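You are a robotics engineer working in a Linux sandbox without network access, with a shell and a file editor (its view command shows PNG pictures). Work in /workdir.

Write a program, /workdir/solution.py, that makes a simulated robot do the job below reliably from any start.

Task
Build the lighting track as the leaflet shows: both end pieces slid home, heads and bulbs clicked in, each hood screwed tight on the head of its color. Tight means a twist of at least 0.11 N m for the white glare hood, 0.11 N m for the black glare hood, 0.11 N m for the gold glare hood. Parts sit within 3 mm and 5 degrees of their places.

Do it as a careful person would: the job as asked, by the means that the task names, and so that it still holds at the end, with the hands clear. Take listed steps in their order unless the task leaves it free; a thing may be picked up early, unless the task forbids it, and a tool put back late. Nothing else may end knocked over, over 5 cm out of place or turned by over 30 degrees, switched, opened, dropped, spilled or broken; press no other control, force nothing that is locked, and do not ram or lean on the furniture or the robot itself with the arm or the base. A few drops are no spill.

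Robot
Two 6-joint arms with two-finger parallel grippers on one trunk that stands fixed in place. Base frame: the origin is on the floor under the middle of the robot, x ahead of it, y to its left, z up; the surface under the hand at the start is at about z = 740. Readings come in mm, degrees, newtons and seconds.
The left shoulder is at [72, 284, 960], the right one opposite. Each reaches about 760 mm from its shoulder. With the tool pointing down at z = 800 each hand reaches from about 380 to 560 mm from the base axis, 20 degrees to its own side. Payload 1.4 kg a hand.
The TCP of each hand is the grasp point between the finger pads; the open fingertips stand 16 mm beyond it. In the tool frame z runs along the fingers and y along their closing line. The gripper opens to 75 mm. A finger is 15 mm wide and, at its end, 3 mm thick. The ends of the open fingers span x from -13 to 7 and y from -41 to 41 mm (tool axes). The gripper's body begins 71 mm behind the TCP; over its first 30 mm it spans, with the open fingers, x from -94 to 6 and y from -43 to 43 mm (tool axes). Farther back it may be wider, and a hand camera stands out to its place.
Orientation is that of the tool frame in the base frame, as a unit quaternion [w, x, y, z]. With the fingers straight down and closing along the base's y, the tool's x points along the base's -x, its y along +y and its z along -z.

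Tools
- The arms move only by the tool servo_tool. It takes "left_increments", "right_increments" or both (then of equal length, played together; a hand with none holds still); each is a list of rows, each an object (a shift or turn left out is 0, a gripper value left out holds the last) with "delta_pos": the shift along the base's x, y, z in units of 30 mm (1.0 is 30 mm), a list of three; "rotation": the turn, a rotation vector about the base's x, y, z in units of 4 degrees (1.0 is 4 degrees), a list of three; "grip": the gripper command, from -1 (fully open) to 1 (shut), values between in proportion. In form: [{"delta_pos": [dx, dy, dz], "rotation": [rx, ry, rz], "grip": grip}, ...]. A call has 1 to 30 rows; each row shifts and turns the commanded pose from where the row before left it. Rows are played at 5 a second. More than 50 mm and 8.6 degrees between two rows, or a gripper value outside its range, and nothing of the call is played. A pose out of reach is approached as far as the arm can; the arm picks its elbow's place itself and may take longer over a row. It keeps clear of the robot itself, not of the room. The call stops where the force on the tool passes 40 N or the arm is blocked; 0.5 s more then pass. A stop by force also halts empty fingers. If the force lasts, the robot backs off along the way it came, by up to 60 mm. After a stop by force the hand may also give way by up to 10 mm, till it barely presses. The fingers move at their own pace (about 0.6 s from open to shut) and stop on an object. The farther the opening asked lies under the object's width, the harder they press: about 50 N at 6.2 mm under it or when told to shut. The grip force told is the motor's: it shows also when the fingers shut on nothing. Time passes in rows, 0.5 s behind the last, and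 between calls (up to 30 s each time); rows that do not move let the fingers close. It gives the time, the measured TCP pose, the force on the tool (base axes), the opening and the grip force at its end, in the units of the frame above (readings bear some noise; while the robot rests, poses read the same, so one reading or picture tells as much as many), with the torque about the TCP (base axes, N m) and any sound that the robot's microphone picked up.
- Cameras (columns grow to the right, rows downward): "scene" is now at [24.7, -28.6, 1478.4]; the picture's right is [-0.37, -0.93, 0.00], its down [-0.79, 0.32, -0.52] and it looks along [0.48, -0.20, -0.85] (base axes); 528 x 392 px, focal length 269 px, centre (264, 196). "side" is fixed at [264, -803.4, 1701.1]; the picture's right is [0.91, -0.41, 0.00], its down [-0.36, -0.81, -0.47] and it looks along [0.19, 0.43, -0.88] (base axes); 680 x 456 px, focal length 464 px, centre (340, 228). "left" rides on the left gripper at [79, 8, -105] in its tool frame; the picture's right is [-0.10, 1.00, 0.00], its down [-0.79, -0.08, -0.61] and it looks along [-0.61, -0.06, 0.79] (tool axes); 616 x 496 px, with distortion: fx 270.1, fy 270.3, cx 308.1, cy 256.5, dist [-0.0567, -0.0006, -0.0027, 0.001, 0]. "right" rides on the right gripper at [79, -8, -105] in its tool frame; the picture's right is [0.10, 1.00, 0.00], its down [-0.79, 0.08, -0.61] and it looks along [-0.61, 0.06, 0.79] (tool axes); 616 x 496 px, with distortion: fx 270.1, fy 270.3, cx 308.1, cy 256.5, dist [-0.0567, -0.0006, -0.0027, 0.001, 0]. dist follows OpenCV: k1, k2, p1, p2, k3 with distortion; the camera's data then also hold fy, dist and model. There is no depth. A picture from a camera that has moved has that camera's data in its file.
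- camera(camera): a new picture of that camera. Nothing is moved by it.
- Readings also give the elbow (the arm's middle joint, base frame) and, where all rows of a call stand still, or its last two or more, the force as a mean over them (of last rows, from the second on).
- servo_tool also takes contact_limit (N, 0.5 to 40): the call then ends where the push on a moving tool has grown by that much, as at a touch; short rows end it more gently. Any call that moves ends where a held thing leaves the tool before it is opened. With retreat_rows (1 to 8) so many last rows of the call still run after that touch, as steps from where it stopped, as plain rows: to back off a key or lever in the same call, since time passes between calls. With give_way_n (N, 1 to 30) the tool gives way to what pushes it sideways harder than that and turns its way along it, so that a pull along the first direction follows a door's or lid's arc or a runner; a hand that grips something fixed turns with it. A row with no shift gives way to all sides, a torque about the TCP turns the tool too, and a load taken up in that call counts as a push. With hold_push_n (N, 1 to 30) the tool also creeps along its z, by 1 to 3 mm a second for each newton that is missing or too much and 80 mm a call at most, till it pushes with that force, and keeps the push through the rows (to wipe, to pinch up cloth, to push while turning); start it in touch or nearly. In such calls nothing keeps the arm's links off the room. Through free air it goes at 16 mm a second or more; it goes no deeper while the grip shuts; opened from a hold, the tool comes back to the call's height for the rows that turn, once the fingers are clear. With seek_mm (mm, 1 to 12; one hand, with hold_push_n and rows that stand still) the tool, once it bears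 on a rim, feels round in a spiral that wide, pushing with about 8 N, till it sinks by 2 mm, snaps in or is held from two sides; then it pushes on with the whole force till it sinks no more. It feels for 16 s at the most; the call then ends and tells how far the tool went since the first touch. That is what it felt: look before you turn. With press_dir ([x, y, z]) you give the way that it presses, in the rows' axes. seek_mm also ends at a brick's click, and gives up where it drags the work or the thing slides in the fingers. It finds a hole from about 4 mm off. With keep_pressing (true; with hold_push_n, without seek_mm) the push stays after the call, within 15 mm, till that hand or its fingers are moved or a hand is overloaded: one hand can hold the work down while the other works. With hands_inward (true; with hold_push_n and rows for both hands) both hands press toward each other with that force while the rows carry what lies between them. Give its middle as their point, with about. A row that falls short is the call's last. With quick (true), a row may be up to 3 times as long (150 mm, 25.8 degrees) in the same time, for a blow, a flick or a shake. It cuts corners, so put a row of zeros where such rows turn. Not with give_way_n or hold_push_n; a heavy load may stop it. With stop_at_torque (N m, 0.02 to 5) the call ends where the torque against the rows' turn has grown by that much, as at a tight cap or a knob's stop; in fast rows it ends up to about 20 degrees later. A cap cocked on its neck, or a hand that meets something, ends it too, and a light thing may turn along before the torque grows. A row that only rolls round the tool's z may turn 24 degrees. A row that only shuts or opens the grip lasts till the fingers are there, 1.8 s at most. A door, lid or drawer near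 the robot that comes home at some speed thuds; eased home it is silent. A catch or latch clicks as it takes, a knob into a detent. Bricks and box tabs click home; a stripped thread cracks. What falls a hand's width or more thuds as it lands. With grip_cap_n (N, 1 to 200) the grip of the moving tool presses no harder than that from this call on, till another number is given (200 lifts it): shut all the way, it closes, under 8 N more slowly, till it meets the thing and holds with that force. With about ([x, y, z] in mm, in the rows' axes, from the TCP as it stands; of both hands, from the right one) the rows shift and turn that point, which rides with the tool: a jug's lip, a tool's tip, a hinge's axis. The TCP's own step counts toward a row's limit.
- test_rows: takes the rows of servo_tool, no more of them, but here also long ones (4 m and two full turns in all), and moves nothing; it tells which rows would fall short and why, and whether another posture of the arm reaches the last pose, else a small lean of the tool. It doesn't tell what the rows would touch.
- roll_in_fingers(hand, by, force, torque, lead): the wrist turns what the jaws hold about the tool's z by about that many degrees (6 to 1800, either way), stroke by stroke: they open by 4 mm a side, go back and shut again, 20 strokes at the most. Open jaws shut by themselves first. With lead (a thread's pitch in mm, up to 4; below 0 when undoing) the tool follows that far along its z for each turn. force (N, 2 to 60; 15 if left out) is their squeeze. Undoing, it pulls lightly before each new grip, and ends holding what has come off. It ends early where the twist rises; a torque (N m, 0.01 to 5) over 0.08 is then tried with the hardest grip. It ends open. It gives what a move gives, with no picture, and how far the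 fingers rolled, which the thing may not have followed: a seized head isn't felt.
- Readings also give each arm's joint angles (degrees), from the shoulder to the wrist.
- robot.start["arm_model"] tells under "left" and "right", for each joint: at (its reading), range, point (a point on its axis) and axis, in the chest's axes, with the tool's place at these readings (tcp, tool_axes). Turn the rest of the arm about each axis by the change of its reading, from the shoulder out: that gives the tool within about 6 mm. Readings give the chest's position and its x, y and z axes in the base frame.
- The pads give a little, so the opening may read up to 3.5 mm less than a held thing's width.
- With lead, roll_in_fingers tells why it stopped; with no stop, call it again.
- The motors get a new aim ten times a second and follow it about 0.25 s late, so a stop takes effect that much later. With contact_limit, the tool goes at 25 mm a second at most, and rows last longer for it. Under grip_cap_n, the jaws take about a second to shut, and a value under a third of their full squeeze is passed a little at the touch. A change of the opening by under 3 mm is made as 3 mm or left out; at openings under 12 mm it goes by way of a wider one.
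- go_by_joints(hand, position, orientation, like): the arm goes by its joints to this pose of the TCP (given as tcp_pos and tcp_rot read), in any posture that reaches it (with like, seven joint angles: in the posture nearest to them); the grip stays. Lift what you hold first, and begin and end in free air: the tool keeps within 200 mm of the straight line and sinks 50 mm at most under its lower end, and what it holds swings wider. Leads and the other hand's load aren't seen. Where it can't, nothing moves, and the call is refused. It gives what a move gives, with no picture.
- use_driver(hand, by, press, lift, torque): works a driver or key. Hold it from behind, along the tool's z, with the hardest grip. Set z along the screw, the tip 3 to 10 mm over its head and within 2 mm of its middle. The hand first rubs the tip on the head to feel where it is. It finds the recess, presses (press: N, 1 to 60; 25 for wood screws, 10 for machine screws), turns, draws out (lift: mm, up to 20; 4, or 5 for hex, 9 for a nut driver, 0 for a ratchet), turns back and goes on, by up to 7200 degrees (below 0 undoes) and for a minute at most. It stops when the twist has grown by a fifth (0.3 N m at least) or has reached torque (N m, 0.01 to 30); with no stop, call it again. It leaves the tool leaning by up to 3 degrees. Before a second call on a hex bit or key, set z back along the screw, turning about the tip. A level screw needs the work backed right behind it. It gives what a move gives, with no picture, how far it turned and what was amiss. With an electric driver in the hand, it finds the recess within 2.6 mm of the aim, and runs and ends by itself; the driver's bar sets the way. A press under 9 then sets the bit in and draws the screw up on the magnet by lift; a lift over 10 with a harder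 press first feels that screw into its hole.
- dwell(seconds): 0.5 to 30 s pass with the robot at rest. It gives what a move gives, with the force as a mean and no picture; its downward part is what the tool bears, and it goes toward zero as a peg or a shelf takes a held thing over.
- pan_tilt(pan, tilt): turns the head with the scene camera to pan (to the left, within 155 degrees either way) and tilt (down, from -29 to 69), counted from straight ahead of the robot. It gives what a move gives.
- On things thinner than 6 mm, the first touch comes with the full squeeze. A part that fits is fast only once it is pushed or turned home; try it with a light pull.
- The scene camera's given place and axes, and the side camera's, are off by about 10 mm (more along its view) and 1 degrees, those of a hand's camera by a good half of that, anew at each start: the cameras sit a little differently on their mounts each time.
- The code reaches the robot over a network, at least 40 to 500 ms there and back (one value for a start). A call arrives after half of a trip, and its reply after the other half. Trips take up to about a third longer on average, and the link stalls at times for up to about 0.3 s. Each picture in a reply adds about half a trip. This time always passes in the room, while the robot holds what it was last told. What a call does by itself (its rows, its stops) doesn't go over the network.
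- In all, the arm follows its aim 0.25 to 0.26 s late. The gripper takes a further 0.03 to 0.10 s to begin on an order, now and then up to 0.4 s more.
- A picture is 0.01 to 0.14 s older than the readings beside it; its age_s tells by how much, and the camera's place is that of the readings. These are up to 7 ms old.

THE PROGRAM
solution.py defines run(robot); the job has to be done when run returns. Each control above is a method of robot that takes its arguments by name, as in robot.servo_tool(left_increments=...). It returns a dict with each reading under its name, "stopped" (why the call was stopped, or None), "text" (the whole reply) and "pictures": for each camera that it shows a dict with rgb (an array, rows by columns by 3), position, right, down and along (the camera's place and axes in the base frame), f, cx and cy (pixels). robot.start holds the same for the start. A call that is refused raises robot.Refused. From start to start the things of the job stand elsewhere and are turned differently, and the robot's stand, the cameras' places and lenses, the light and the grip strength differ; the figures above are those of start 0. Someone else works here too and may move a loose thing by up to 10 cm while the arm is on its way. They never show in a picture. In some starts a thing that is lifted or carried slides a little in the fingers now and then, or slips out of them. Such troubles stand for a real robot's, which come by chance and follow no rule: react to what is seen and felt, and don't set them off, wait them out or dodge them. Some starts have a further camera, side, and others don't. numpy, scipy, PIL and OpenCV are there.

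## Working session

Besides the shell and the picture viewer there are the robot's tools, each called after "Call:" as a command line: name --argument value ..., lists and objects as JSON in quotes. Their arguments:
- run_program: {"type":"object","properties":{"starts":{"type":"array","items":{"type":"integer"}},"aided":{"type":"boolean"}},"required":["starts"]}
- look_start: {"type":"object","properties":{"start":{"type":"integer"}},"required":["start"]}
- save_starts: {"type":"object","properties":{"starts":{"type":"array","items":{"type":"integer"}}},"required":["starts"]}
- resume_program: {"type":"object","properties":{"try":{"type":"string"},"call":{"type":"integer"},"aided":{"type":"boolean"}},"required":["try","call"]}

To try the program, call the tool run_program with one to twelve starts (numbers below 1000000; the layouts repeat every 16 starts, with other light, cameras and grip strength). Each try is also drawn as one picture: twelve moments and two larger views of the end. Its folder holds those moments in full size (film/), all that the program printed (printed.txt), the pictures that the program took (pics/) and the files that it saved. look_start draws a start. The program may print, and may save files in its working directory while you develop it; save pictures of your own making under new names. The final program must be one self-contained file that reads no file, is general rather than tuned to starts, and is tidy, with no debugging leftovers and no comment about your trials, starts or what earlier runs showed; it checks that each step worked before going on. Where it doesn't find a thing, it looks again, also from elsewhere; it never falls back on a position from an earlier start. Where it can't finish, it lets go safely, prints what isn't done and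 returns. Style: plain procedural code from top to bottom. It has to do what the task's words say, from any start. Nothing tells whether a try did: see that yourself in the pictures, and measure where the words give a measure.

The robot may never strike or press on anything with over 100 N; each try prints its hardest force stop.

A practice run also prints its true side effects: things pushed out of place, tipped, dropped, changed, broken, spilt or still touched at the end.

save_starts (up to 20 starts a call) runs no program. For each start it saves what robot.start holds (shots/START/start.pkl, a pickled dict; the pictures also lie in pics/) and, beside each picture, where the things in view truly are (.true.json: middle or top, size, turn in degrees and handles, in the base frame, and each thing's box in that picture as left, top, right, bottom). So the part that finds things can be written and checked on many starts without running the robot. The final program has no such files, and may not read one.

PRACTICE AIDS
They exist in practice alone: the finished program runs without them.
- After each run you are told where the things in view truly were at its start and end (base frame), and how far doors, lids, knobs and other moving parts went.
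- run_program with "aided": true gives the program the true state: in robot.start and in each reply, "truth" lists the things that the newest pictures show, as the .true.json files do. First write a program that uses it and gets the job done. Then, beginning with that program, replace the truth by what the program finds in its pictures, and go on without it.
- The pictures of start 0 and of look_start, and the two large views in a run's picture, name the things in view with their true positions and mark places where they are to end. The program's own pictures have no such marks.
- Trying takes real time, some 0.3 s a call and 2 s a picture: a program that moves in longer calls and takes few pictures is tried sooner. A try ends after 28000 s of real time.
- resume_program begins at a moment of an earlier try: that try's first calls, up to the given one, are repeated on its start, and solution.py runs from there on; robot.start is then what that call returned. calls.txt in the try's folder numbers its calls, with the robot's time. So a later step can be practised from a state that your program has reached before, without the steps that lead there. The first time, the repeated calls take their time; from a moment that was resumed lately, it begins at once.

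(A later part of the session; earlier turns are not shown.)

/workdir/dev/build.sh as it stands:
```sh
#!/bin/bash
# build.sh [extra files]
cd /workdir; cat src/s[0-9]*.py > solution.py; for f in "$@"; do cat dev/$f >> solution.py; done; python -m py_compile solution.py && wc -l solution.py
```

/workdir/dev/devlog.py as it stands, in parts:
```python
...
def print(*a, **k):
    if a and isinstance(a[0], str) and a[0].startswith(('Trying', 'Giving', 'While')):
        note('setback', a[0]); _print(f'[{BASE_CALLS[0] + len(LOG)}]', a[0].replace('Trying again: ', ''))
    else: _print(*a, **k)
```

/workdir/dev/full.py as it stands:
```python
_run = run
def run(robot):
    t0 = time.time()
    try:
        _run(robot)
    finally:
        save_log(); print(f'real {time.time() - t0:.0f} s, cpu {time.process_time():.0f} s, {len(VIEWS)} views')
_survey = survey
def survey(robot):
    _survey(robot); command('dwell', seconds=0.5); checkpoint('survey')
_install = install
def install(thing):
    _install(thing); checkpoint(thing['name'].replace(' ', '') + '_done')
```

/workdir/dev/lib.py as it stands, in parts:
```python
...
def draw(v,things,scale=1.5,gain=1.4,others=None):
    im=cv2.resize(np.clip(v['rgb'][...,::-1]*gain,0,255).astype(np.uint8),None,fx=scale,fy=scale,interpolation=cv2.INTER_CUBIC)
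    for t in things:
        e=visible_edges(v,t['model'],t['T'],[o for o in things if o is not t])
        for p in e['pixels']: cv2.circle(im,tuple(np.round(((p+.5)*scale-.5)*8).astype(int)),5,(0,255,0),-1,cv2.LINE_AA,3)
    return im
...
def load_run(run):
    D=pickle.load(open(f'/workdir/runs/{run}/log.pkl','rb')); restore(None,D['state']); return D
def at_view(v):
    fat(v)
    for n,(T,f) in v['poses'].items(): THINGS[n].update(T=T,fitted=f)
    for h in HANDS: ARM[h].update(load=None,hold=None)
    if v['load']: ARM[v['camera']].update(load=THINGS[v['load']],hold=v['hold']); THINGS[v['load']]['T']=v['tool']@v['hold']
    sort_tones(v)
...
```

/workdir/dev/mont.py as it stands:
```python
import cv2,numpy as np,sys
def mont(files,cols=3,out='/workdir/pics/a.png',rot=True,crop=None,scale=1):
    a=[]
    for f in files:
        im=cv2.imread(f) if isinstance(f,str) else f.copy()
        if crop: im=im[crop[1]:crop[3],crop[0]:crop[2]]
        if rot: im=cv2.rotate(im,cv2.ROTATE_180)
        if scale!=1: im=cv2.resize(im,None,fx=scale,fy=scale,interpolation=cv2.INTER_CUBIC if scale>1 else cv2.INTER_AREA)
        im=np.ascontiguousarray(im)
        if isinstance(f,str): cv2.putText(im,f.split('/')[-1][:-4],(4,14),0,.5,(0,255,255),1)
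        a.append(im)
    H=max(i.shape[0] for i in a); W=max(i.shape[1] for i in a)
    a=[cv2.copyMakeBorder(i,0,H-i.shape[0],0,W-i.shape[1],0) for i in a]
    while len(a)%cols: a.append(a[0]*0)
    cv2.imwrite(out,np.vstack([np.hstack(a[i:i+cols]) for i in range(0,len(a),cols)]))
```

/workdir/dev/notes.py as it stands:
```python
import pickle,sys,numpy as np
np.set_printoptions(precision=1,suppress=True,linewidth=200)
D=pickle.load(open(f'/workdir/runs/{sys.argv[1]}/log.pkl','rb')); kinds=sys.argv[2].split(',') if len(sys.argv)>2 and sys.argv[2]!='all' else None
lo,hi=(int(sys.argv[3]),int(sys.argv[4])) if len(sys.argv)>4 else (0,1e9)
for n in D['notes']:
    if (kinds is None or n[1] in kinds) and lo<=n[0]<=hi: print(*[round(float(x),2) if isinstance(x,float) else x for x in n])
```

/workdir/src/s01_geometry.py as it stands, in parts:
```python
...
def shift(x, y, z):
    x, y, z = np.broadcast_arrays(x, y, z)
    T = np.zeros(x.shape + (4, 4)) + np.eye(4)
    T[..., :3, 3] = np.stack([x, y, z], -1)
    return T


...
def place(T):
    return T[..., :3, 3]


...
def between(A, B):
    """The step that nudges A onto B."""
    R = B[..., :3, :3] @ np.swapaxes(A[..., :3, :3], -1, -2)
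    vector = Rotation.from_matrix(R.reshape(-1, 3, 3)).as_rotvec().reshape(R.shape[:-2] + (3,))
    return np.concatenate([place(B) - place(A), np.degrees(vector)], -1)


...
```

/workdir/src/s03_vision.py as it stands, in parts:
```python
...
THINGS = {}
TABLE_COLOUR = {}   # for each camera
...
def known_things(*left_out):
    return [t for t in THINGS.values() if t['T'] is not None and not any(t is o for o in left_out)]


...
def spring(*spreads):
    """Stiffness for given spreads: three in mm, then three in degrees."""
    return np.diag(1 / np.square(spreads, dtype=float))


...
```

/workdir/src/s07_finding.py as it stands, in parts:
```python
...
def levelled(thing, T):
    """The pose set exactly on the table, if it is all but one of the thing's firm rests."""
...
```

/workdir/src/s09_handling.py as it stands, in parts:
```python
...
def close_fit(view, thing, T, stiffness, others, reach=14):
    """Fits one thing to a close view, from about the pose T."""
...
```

Call:
run_program --starts '[0,1,2,3,6,14]' --aided true

```text
start 0: the program ran to its end; ended at 1650 s after 836 calls; force stops 0; side effects: none; picture: runs/026_start0/film.png
truly, at the start (base frame, mm): power feed middle [280.0, -79.0, 753.0], turned 136.0 degrees; end cap middle [605.0, -658.0, 753.0], turned 122.0 degrees; white track head middle [379.0, -250.0, 766.0], turned -128.0 degrees; black track head middle [663.0, -86.0, 766.0], turned -49.0 degrees; gold track head middle [554.0, 172.0, 769.0], turned 137.0 degrees; spot bulb middle [570.0, -255.0, 765.0], turned 7.0 degrees; spot bulb middle [699.0, -237.0, 765.0], turned 111.0 degrees; spot bulb middle [325.0, -575.0, 765.0], turned 64.0 degrees; white glare hood middle [511.0, -670.0, 763.0], turned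 -12.0 degrees; black glare hood middle [666.0, -425.0, 763.0], turned -151.0 degrees; gold glare hood middle [285.0, -682.0, 763.0], turned -23.0 degrees; head block middle [554.0, -10.0, 751.0], turned -93.0 degrees
truly, at the end (base frame, mm): power feed middle [461.0, -70.0, 765.0], turned -90.0 degrees; end cap middle [461.0, -473.0, 765.0], turned -90.0 degrees; white track head middle [461.0, -170.0, 806.0], turned 89.0 degrees; black track head middle [461.0, -279.0, 806.0], turned 89.0 degrees; gold track head middle [461.0, -389.0, 806.0], turned 89.0 degrees; spot bulb middle [461.0, -279.0, 844.0], turned 16.0 degrees; spot bulb middle [461.0, -170.0, 844.0], turned 52.0 degrees; spot bulb middle [461.0, -389.0, 844.0], turned 150.0 degrees; white glare hood middle [461.0, -170.0, 865.0], turned 26.0 degrees; black glare hood middle [461.0, -279.0, 865.0], turned -77.0 degrees; gold glare hood middle [461.0, -389.0, 865.0], turned -24.0 degrees
[251] no clear way.
[338] the bulb 1 is not where it was.
[470] the white hood is not where it was.
The lighting track is built.
real 2704 s, cpu 86 s, 117 views

start 1: the program ran to its end; ended at 458 s after 221 calls; force stops 0; side effects: none; picture: runs/026_start1/film.png
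truly, at the start (base frame, mm): power feed middle [322.0, -56.0, 753.0], turned -88.0 degrees; end cap middle [418.0, -24.0, 753.0], turned 97.0 degrees; white track head middle [408.0, 287.0, 766.0], turned -125.0 degrees; black track head middle [660.0, 369.0, 769.0], turned 97.0 degrees; gold track head middle [555.0, 242.0, 766.0], turned 166.0 degrees; spot bulb middle [726.0, -80.0, 765.0], turned -12.0 degrees; spot bulb middle [662.0, -202.0, 765.0], turned -144.0 degrees; spot bulb middle [611.0, -23.0, 765.0], turned 30.0 degrees; white glare hood middle [562.0, -448.0, 763.0], turned 1.0 degrees; black glare hood middle [596.0, -563.0, 763.0], turned -160.0 degrees; gold glare hood middle [440.0, -460.0, 763.0], turned -157.0 degrees; bulb block middle [608.0, -215.0, 751.0], turned -90.0 degrees
truly, at the end (base frame, mm): power feed middle [510.0, 130.0, 765.0], turned -89.0 degrees; end cap middle [511.0, -273.0, 765.0], turned -89.0 degrees; white track head middle [408.0, 287.0, 766.0], turned -125.0 degrees; black track head middle [660.0, 369.0, 769.0], turned 97.0 degrees; gold track head middle [555.0, 242.0, 766.0], turned 166.0 degrees; spot bulb middle [726.0, -80.0, 765.0], turned -12.0 degrees; spot bulb middle [662.0, -202.0, 765.0], turned -144.0 degrees; spot bulb middle [611.0, -23.0, 765.0], turned 30.0 degrees; white glare hood middle [562.0, -448.0, 763.0], turned 1.0 degrees; black glare hood middle [596.0, -563.0, 763.0], turned -160.0 degrees; gold glare hood middle [440.0, -460.0, 763.0], turned -157.0 degrees
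[122] the white head is not where it was.
[131] the white head is not where it was.
[140] the white head is not where it was.
[149] the white head is not where it was.
[158] the white head is not where it was.
[167] the white head is not where it was.
[176] the white head is not where it was.
[183] the white head is not where it was.
[192] the white head is not where it was.
[201] the white head is not where it was.
[210] the white head is not where it was.
[219] the white head is not where it was.
[219] Giving up: the white head could not be fitted.
Not done: white head, black head, gold head, bulb 1, bulb 2, bulb 3, white hood, black hood, gold hood.
real 652 s, cpu 50 s, 73 views

start 2: the program ran to its end; ended at 1545 s after 633 calls; force stops 2, the hardest at 41 N; side effects: none; picture: runs/026_start2/film.png
truly, at the start (base frame, mm): power feed middle [372.0, 340.0, 753.0], turned 170.0 degrees; end cap middle [367.0, -222.0, 753.0], turned -163.0 degrees; white track head middle [382.0, 169.0, 768.0], turned 85.0 degrees; black track head middle [523.0, 0.0, 768.0], turned 1.0 degrees; gold track head middle [600.0, 290.0, 776.0], turned 61.0 degrees; spot bulb middle [687.0, -246.0, 759.0], turned -99.0 degrees; spot bulb middle [590.0, -529.0, 765.0], turned -11.0 degrees; spot bulb middle [291.0, -215.0, 765.0], turned 10.0 degrees; white glare hood middle [664.0, -380.0, 763.0], turned -88.0 degrees; black glare hood middle [539.0, -429.0, 763.0], turned -97.0 degrees; gold glare hood middle [329.0, -574.0, 763.0], turned -130.0 degrees; head block middle [561.0, 190.0, 751.0], turned -90.0 degrees
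truly, at the end (base frame, mm): power feed middle [461.0, 130.0, 765.0], turned -90.0 degrees; end cap middle [461.0, -275.0, 765.0], turned -90.0 degrees; white track head middle [461.0, 30.0, 806.0], turned 90.0 degrees; black track head middle [461.0, -79.0, 806.0], turned 90.0 degrees; gold track head middle [461.0, -190.0, 806.0], turned 91.0 degrees; spot bulb middle [687.0, -246.0, 759.0], turned -99.0 degrees; spot bulb middle [590.0, -529.0, 765.0], turned -11.0 degrees; spot bulb middle [461.0, 30.0, 844.0], turned -51.0 degrees; white glare hood middle [285.0, -10.0, 763.0], turned -90.0 degrees; black glare hood middle [539.0, -429.0, 763.0], turned -97.0 degrees; gold glare hood middle [329.0, -574.0, 763.0], turned -130.0 degrees
[74] the power feed is not where it was.
[241] no clear way.
[243] no clear way.
[246] no clear way.
[248] no clear way.
[250] no clear way.
[325] no clear way.
[326] no clear way.
[339] the fingers missed the gold head.
[631] Giving up: the bulb 2 could not be fitted.
Not done: bulb 2, bulb 3, white hood, black hood, gold hood.
real 2472 s, cpu 316 s, 149 views

start 3: the program ran to its end; ended at 834 s after 443 calls; force stops 0; side effects: none; picture: runs/026_start3/film.png
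truly, at the start (base frame, mm): power feed middle [254.0, 302.0, 753.0], turned 58.0 degrees; end cap middle [286.0, 26.0, 753.0], turned 87.0 degrees; white track head middle [297.0, 178.0, 766.0], turned 166.0 degrees; black track head middle [613.0, 266.0, 766.0], turned -64.0 degrees; gold track head middle [587.0, 369.0, 766.0], turned -33.0 degrees; spot bulb middle [451.0, -222.0, 765.0], turned -29.0 degrees; spot bulb middle [626.0, -115.0, 765.0], turned -33.0 degrees; spot bulb middle [582.0, 114.0, 765.0], turned -58.0 degrees; white glare hood middle [466.0, -326.0, 763.0], turned -136.0 degrees; black glare hood middle [288.0, -210.0, 763.0], turned 10.0 degrees; gold glare hood middle [307.0, -399.0, 763.0], turned -38.0 degrees; bulb block middle [508.0, -65.0, 751.0], turned -90.0 degrees; head block middle [503.0, 317.0, 751.0], turned -85.0 degrees
truly, at the end (base frame, mm): power feed middle [412.0, 280.0, 765.0], turned -90.0 degrees; end cap middle [411.0, -123.0, 765.0], turned -90.0 degrees; white track head middle [411.0, 179.0, 806.0], turned 90.0 degrees; black track head middle [410.0, 69.0, 806.0], turned 90.0 degrees; gold track head middle [410.0, -40.0, 806.0], turned 89.0 degrees; spot bulb middle [451.0, -222.0, 765.0], turned -29.0 degrees; spot bulb middle [626.0, -115.0, 765.0], turned -33.0 degrees; spot bulb middle [582.0, 114.0, 765.0], turned -58.0 degrees; white glare hood middle [466.0, -326.0, 763.0], turned -136.0 degrees; black glare hood middle [288.0, -210.0, 763.0], turned 10.0 degrees; gold glare hood middle [307.0, -399.0, 763.0], turned -38.0 degrees; bulb block middle [508.0, -65.0, 751.0], turned -90.0 degrees; leaflet middle [789.0, 69.0, 873.0], turned -94.0 degrees; head block middle [503.0, 317.0, 751.0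], turned -85.0 degrees
[80] the power feed is not fast in its place.
[366] the gold head does not go in.
[373] the gold head slipped out of the fingers.
[441] servo_tool was refused: row 1 steps farther than a row can; nothing moved.
[441] a pose is out of reach.
[441] a pose is out of reach.
[441] a pose is out of reach.
[441] a pose is out of reach.
[441] a pose is out of reach.
[441] a pose is out of reach.
[441] a pose is out of reach.
[441] a pose is out of reach.
[441] a pose is out of reach.
[441] a pose is out of reach.
[441] a pose is out of reach.
[441] Giving up: the bulb 1 could not be fitted.
[441] While clearing the hands: a pose is out of reach.
[441] While clearing the hands: no clear way.
Not done: bulb 1, bulb 2, bulb 3, white hood, black hood, gold hood.
real 1309 s, cpu 70 s, 84 views

start 6: the program ran to its end; ended at 429 s after 206 calls; force stops 1, the hardest at 45 N; side effects: none; picture: runs/026_start6/film.png
truly, at the start (base frame, mm): power feed middle [373.0, 376.0, 753.0], turned 123.0 degrees; end cap middle [271.0, -23.0, 753.0], turned 153.0 degrees; white track head middle [636.0, -50.0, 766.0], turned 11.0 degrees; black track head middle [384.0, 261.0, 766.0], turned 7.0 degrees; gold track head middle [409.0, 458.0, 766.0], turned 115.0 degrees; spot bulb middle [640.0, -321.0, 765.0], turned 12.0 degrees; spot bulb middle [621.0, -225.0, 759.0], turned -93.0 degrees; spot bulb middle [440.0, -554.0, 765.0], turned 130.0 degrees; white glare hood middle [587.0, -511.0, 763.0], turned 169.0 degrees; black glare hood middle [306.0, -292.0, 763.0], turned 40.0 degrees; gold glare hood middle [404.0, -367.0, 763.0], turned -25.0 degrees; head block middle [561.0, 240.0, 751.0], turned -90.0 degrees; bulb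 block middle [558.0, -165.0, 751.0], turned -90.0 degrees
truly, at the end (base frame, mm): power feed middle [461.0, 180.0, 765.0], turned -90.0 degrees; end cap middle [461.0, -223.0, 765.0], turned -90.0 degrees; white track head middle [461.0, 80.0, 806.0], turned 90.0 degrees; black track head middle [384.0, 261.0, 766.0], turned 7.0 degrees; gold track head middle [409.0, 458.0, 766.0], turned 115.0 degrees; spot bulb middle [640.0, -321.0, 765.0], turned 12.0 degrees; spot bulb middle [621.0, -225.0, 759.0], turned -93.0 degrees; spot bulb middle [440.0, -554.0, 765.0], turned 130.0 degrees; white glare hood middle [587.0, -511.0, 763.0], turned 169.0 degrees; black glare hood middle [306.0, -292.0, 763.0], turned 40.0 degrees; gold glare hood middle [400.0, -370.0, 763.0], turned -21.0 degrees; head block middle [561.0, 240.0, 751.0], turned -90.0 degrees; bulb block middle [558.0, -165.0, 751.0], turned -90.0 degrees; leaflet middle [846.0, -18.0, 873.0], turned -84.0 degrees
[119] the end cap is not fast in its place.
[194] no clear way.
[195] no clear way.
[196] no clear way.
[197] no clear way.
[198] no clear way.
[199] no clear way.
[200] no clear way.
[201] no clear way.
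[202] no clear way.
[203] no clear way.
[204] no clear way.
[205] no clear way.
[205] Giving up: the black head could not be fitted.
[206] While clearing the hands: no clear way.
Not done: black head, gold head, bulb 1, bulb 2, bulb 3, white hood, black hood, gold hood.
real 639 s, cpu 57 s, 45 views

start 14: the program ran to its end; ended at 521 s after 270 calls; force stops 0; side effects: none; picture: runs/026_start14/film.png
truly, at the start (base frame, mm): power feed middle [567.0, 193.0, 753.0], turned -101.0 degrees; end cap middle [306.0, -30.0, 753.0], turned 45.0 degrees; white track head middle [542.0, 626.0, 766.0], turned -88.0 degrees; black track head middle [309.0, 444.0, 766.0], turned 39.0 degrees; gold track head middle [564.0, 488.0, 766.0], turned 2.0 degrees; spot bulb middle [303.0, 167.0, 765.0], turned 84.0 degrees; spot bulb middle [385.0, -247.0, 765.0], turned 59.0 degrees; spot bulb middle [596.0, 35.0, 765.0], turned -146.0 degrees; white glare hood middle [594.0, -90.0, 763.0], turned -153.0 degrees; black glare hood middle [537.0, -219.0, 763.0], turned 159.0 degrees; gold glare hood middle [374.0, -366.0, 763.0], turned -116.0 degrees; head block middle [493.0, 436.0, 751.0], turned -87.0 degrees
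truly, at the end (base frame, mm): power feed middle [411.0, 330.0, 765.0], turned -90.0 degrees; end cap middle [411.0, -73.0, 765.0], turned -90.0 degrees; white track head middle [542.0, 626.0, 766.0], turned -88.0 degrees; black track head middle [309.0, 444.0, 766.0], turned 39.0 degrees; gold track head middle [564.0, 488.0, 766.0], turned 2.0 degrees; spot bulb middle [303.0, 167.0, 765.0], turned 84.0 degrees; spot bulb middle [385.0, -247.0, 765.0], turned 59.0 degrees; spot bulb middle [596.0, 35.0, 765.0], turned -146.0 degrees; white glare hood middle [594.0, -90.0, 763.0], turned -153.0 degrees; black glare hood middle [537.0, -219.0, 763.0], turned 159.0 degrees; gold glare hood middle [374.0, -366.0, 763.0], turned -116.0 degrees; head block middle [493.0, 436.0, 751.0], turned -87.0 degrees
[72] the power feed is not fast in its place.
[131] a pose is out of reach.
[171] the end cap is not fast in its place.
[191] the white head is not where it was.
[198] the white head is not where it was.
[205] the white head is not where it was.
[212] the white head is not where it was.
[219] the white head is not where it was.
[226] the white head is not where it was.
[233] the white head is not where it was.
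[240] the white head is not where it was.
[247] the white head is not where it was.
[254] the white head is not where it was.
[261] the white head is not where it was.
[268] the white head is not where it was.
[268] Giving up: the white head could not be fitted.
Not done: white head, black head, gold head, bulb 1, bulb 2, bulb 3, white hood, black hood, gold hood.
real 780 s, cpu 60 s, 82 views
```

```bash
cd /workdir
for s in 1 14; do python dev/notes.py 026_start$s leg,setback,seat | cut -c1-110 | head -12; done
cat > dev/t26.py <<'E'
exec(open('/workdir/dev/lib.py').read())
ims=[]
for run,call,name in eval(sys.argv[1]):
    D=load_run(run); v=[v for v in D['views'] if v['call']<=call][-1]; at_view(v); th=THINGS[name]
    flat = np.allclose(levelled(th, shift(0, 0, 1) @ th['T']), th['T'], atol=0.2)
    fit=close_fit(v,th,th['T'],spring(4,4,1.5,.7,.7,5) if flat else spring(4,4,2,3,3,4),known_things(th))
    print(run,v['call'],flat,'sup',round(fit['support'],2),'pur',round(fit['purity'],2),fit['count'],between(th['T'],fit['T']),place(th['T']),[ (u['centre'],u['yaw'],u['tilt']) for u in v['truth'] if name.split()[0] in u['name'] and name.split()[-1] in u['name']],TABLE_COLOUR)
    th['T']=fit['T']; ims.append(draw(v,[t for t in known_things() if t['kind']!='leaflet'],.9,1.0))
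    ims.append(cv2.resize(np.dstack([np.clip(v['tones'][k].astype(int)*2+50,0,255).astype(np.uint8) for k in('black','white','table')]),None,fx=.9,fy=.9))
mont(ims,2,rot=False)
E
OMP_NUM_THREADS=1 python dev/t26.py "[('026_start1',122,'white head'),('026_start14',191,'white head')]"
```

```text
38 leg power feed left 1.34 False 5.0
85 seat 0.94 102.0 [-0.8 -0.   0.2 -1.2 -0.7  1.3]
85 leg end cap right 0.98 False 0.0
118 seat 1.0 36.0 [ 0.1 -0.6 -0.9 -1.7  0.3  0.1]
118 leg white head left 3.34 False 38.41
122 setback Trying again: the white head is not where it was.
126 leg white head left 3.34 False 38.41
131 setback Trying again: the white head is not where it was.
135 leg white head left 3.34 False 38.41
140 setback Trying again: the white head is not where it was.
144 leg white head left 3.34 False 38.41
149 setback Trying again: the white head is not where it was.
44 leg power feed left 0.98 False 0.0
72 seat 0.97 107.0 [ 0.6  2.9 -0.4 -0.6  0.1 -0.9]
72 setback Trying again: the power feed is not fast in its place.
72 leg power feed left 1.17 False 0.59
90 seat 1.0 87.0 [ 0.6  0.4 -0.6  0.7 -0.1 -0.1]
90 leg end cap left 2.21 False 15.0
131 setback Trying again: a pose is out of reach.
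141 leg end cap right 2.21 False 15.0
171 seat 0.86 59.0 [ 0.5 -2.  -1.1  2.4 -0.1  1.1]
171 setback Trying again: the end cap is not fast in its place.
171 leg end cap left 2.77 False 12.62
188 seat 0.97 42.0 [ 0.3 -0.8 -0.5 -2.1 -0.1  0.1]
026_start1 122 True sup 0.81 pur 0.39 233.0 [-1.24 -3.24  0.74 -0.15 -0.54  0.09] [414.5  285.53 765.7 ] [([408.0, 287.0, 766.0], -125.0, 74)] {'scene': array([0.35, 0.07, 4.43], dtype=float32), 'left': array([0.32, 0.04, 4.49], dtype=float32), 'right': array([0.33, 0.05, 4.43], dtype=float32)}
026_start14 191 True sup 0.75 pur -0.32 163.0 [ 0.15 -2.12  2.86 -0.02  0.43  3.42] [536.77 625.73 765.7 ] [([542.0, 626.0, 766.0], -88.0, 74)] {'scene': array([0.35, 0.07, 4.37], dtype=float32), 'left': array([0.29, 0.01, 4.27], dtype=float32), 'right': array([0.36, 0.05, 4.25], dtype=float32)}
```

View /workdir/pics/a.png

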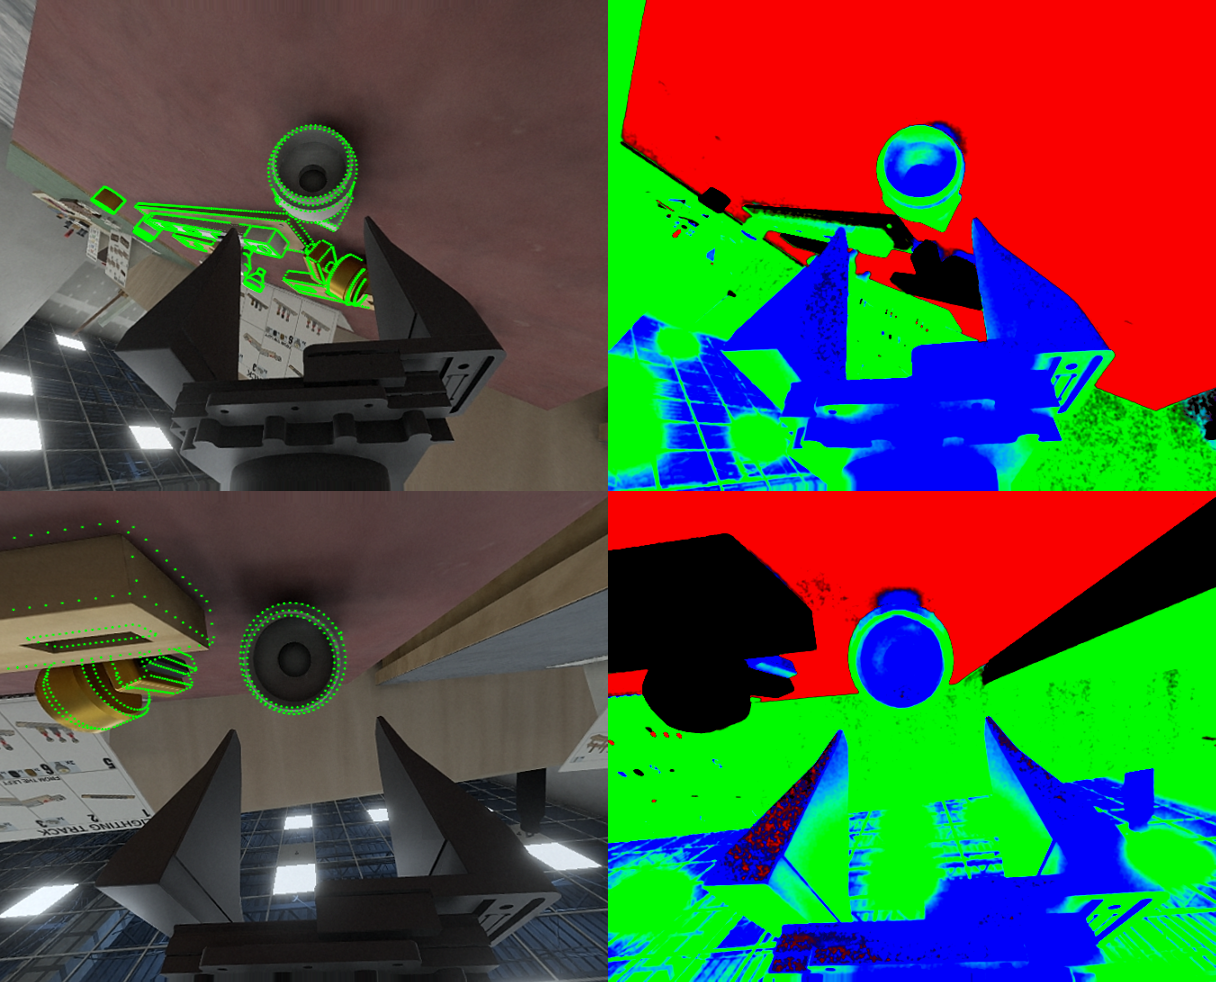

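```bash
cd /workdir; wc -l src/*.py dev/*.py; ls; cat dev/build.sh
```

```text
   213 src/s01_geometry.py
   150 src/s02_shapes.py
   252 src/s03_vision.py
   124 src/s04_calibration.py
   306 src/s05_motion.py
   171 src/s06_survey.py
   202 src/s07_finding.py
   191 src/s08_planning.py
   161 src/s09_handling.py
   213 src/s10_fitting.py
    93 src/s11_job.py
    88 dev/ba.py
     9 dev/calls.py
    64 dev/devlog.py
    19 dev/dv.py
    16 dev/e1.py
    25 dev/e10.py
    34 dev/e11.py
     9 dev/e12.py
    20 dev/e2.py
    18 dev/e3.py
    16 dev/e4.py
    15 dev/e5.py
    34 dev/e6.py
    37 dev/e7.py
    21 dev/e8.py
    12 dev/e9.py
    26 dev/em.py
    19 dev/em1.py
    14 dev/em2.py
    29 dev/em3.py
     8 dev/em4.py
    37 dev/ex.py
    26 dev/fg.py
    22 dev/fg2.py
    52 dev/fg3.py
    13 dev/full.py
    11 dev/gb.py
    16 dev/k0.py
    27 dev/kin.py
    87 dev/lib.py
    22 dev/mock.py
    30 dev/mods.py
    15 dev/mont.py
     6 dev/notes.py
    16 dev/plot.py
    33 dev/sh1.py
    22 dev/sh2.py
     3 dev/show.py
    11 dev/t1.py
     5 dev/t10.py
    12 dev/t11.py
    15 dev/t12.py
     8 dev/t13.py
     9 dev/t14.py
    14 dev/t15.py
     9 dev/t16.py
    12 dev/t17.py
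    11 dev/t18.py
    20 dev/t19.py
    36 dev/t2.py
     5 dev/t20.py
    14 dev/t21.py
    13 dev/t22.py
     6 dev/t23.py
    12 dev/t24.py
    15 dev/t25.py
    10 dev/t26.py
    17 dev/t3.py
    15 dev/t4.py
    21 dev/t5.py
    16 dev/t6.py
    11 dev/t7.py
    14 dev/t8.py
     4 dev/t9.py
   116 dev/vis0.py
  3498 total
__pycache__
dev
pics
runs
shots
solution.py
src
start0
#!/bin/bash
# build.sh [extra files]
cd /workdir; cat src/s[0-9]*.py > solution.py; for f in "$@"; do cat dev/$f >> solution.py; done; python -m py_compile solution.py && wc -l solution.py
```

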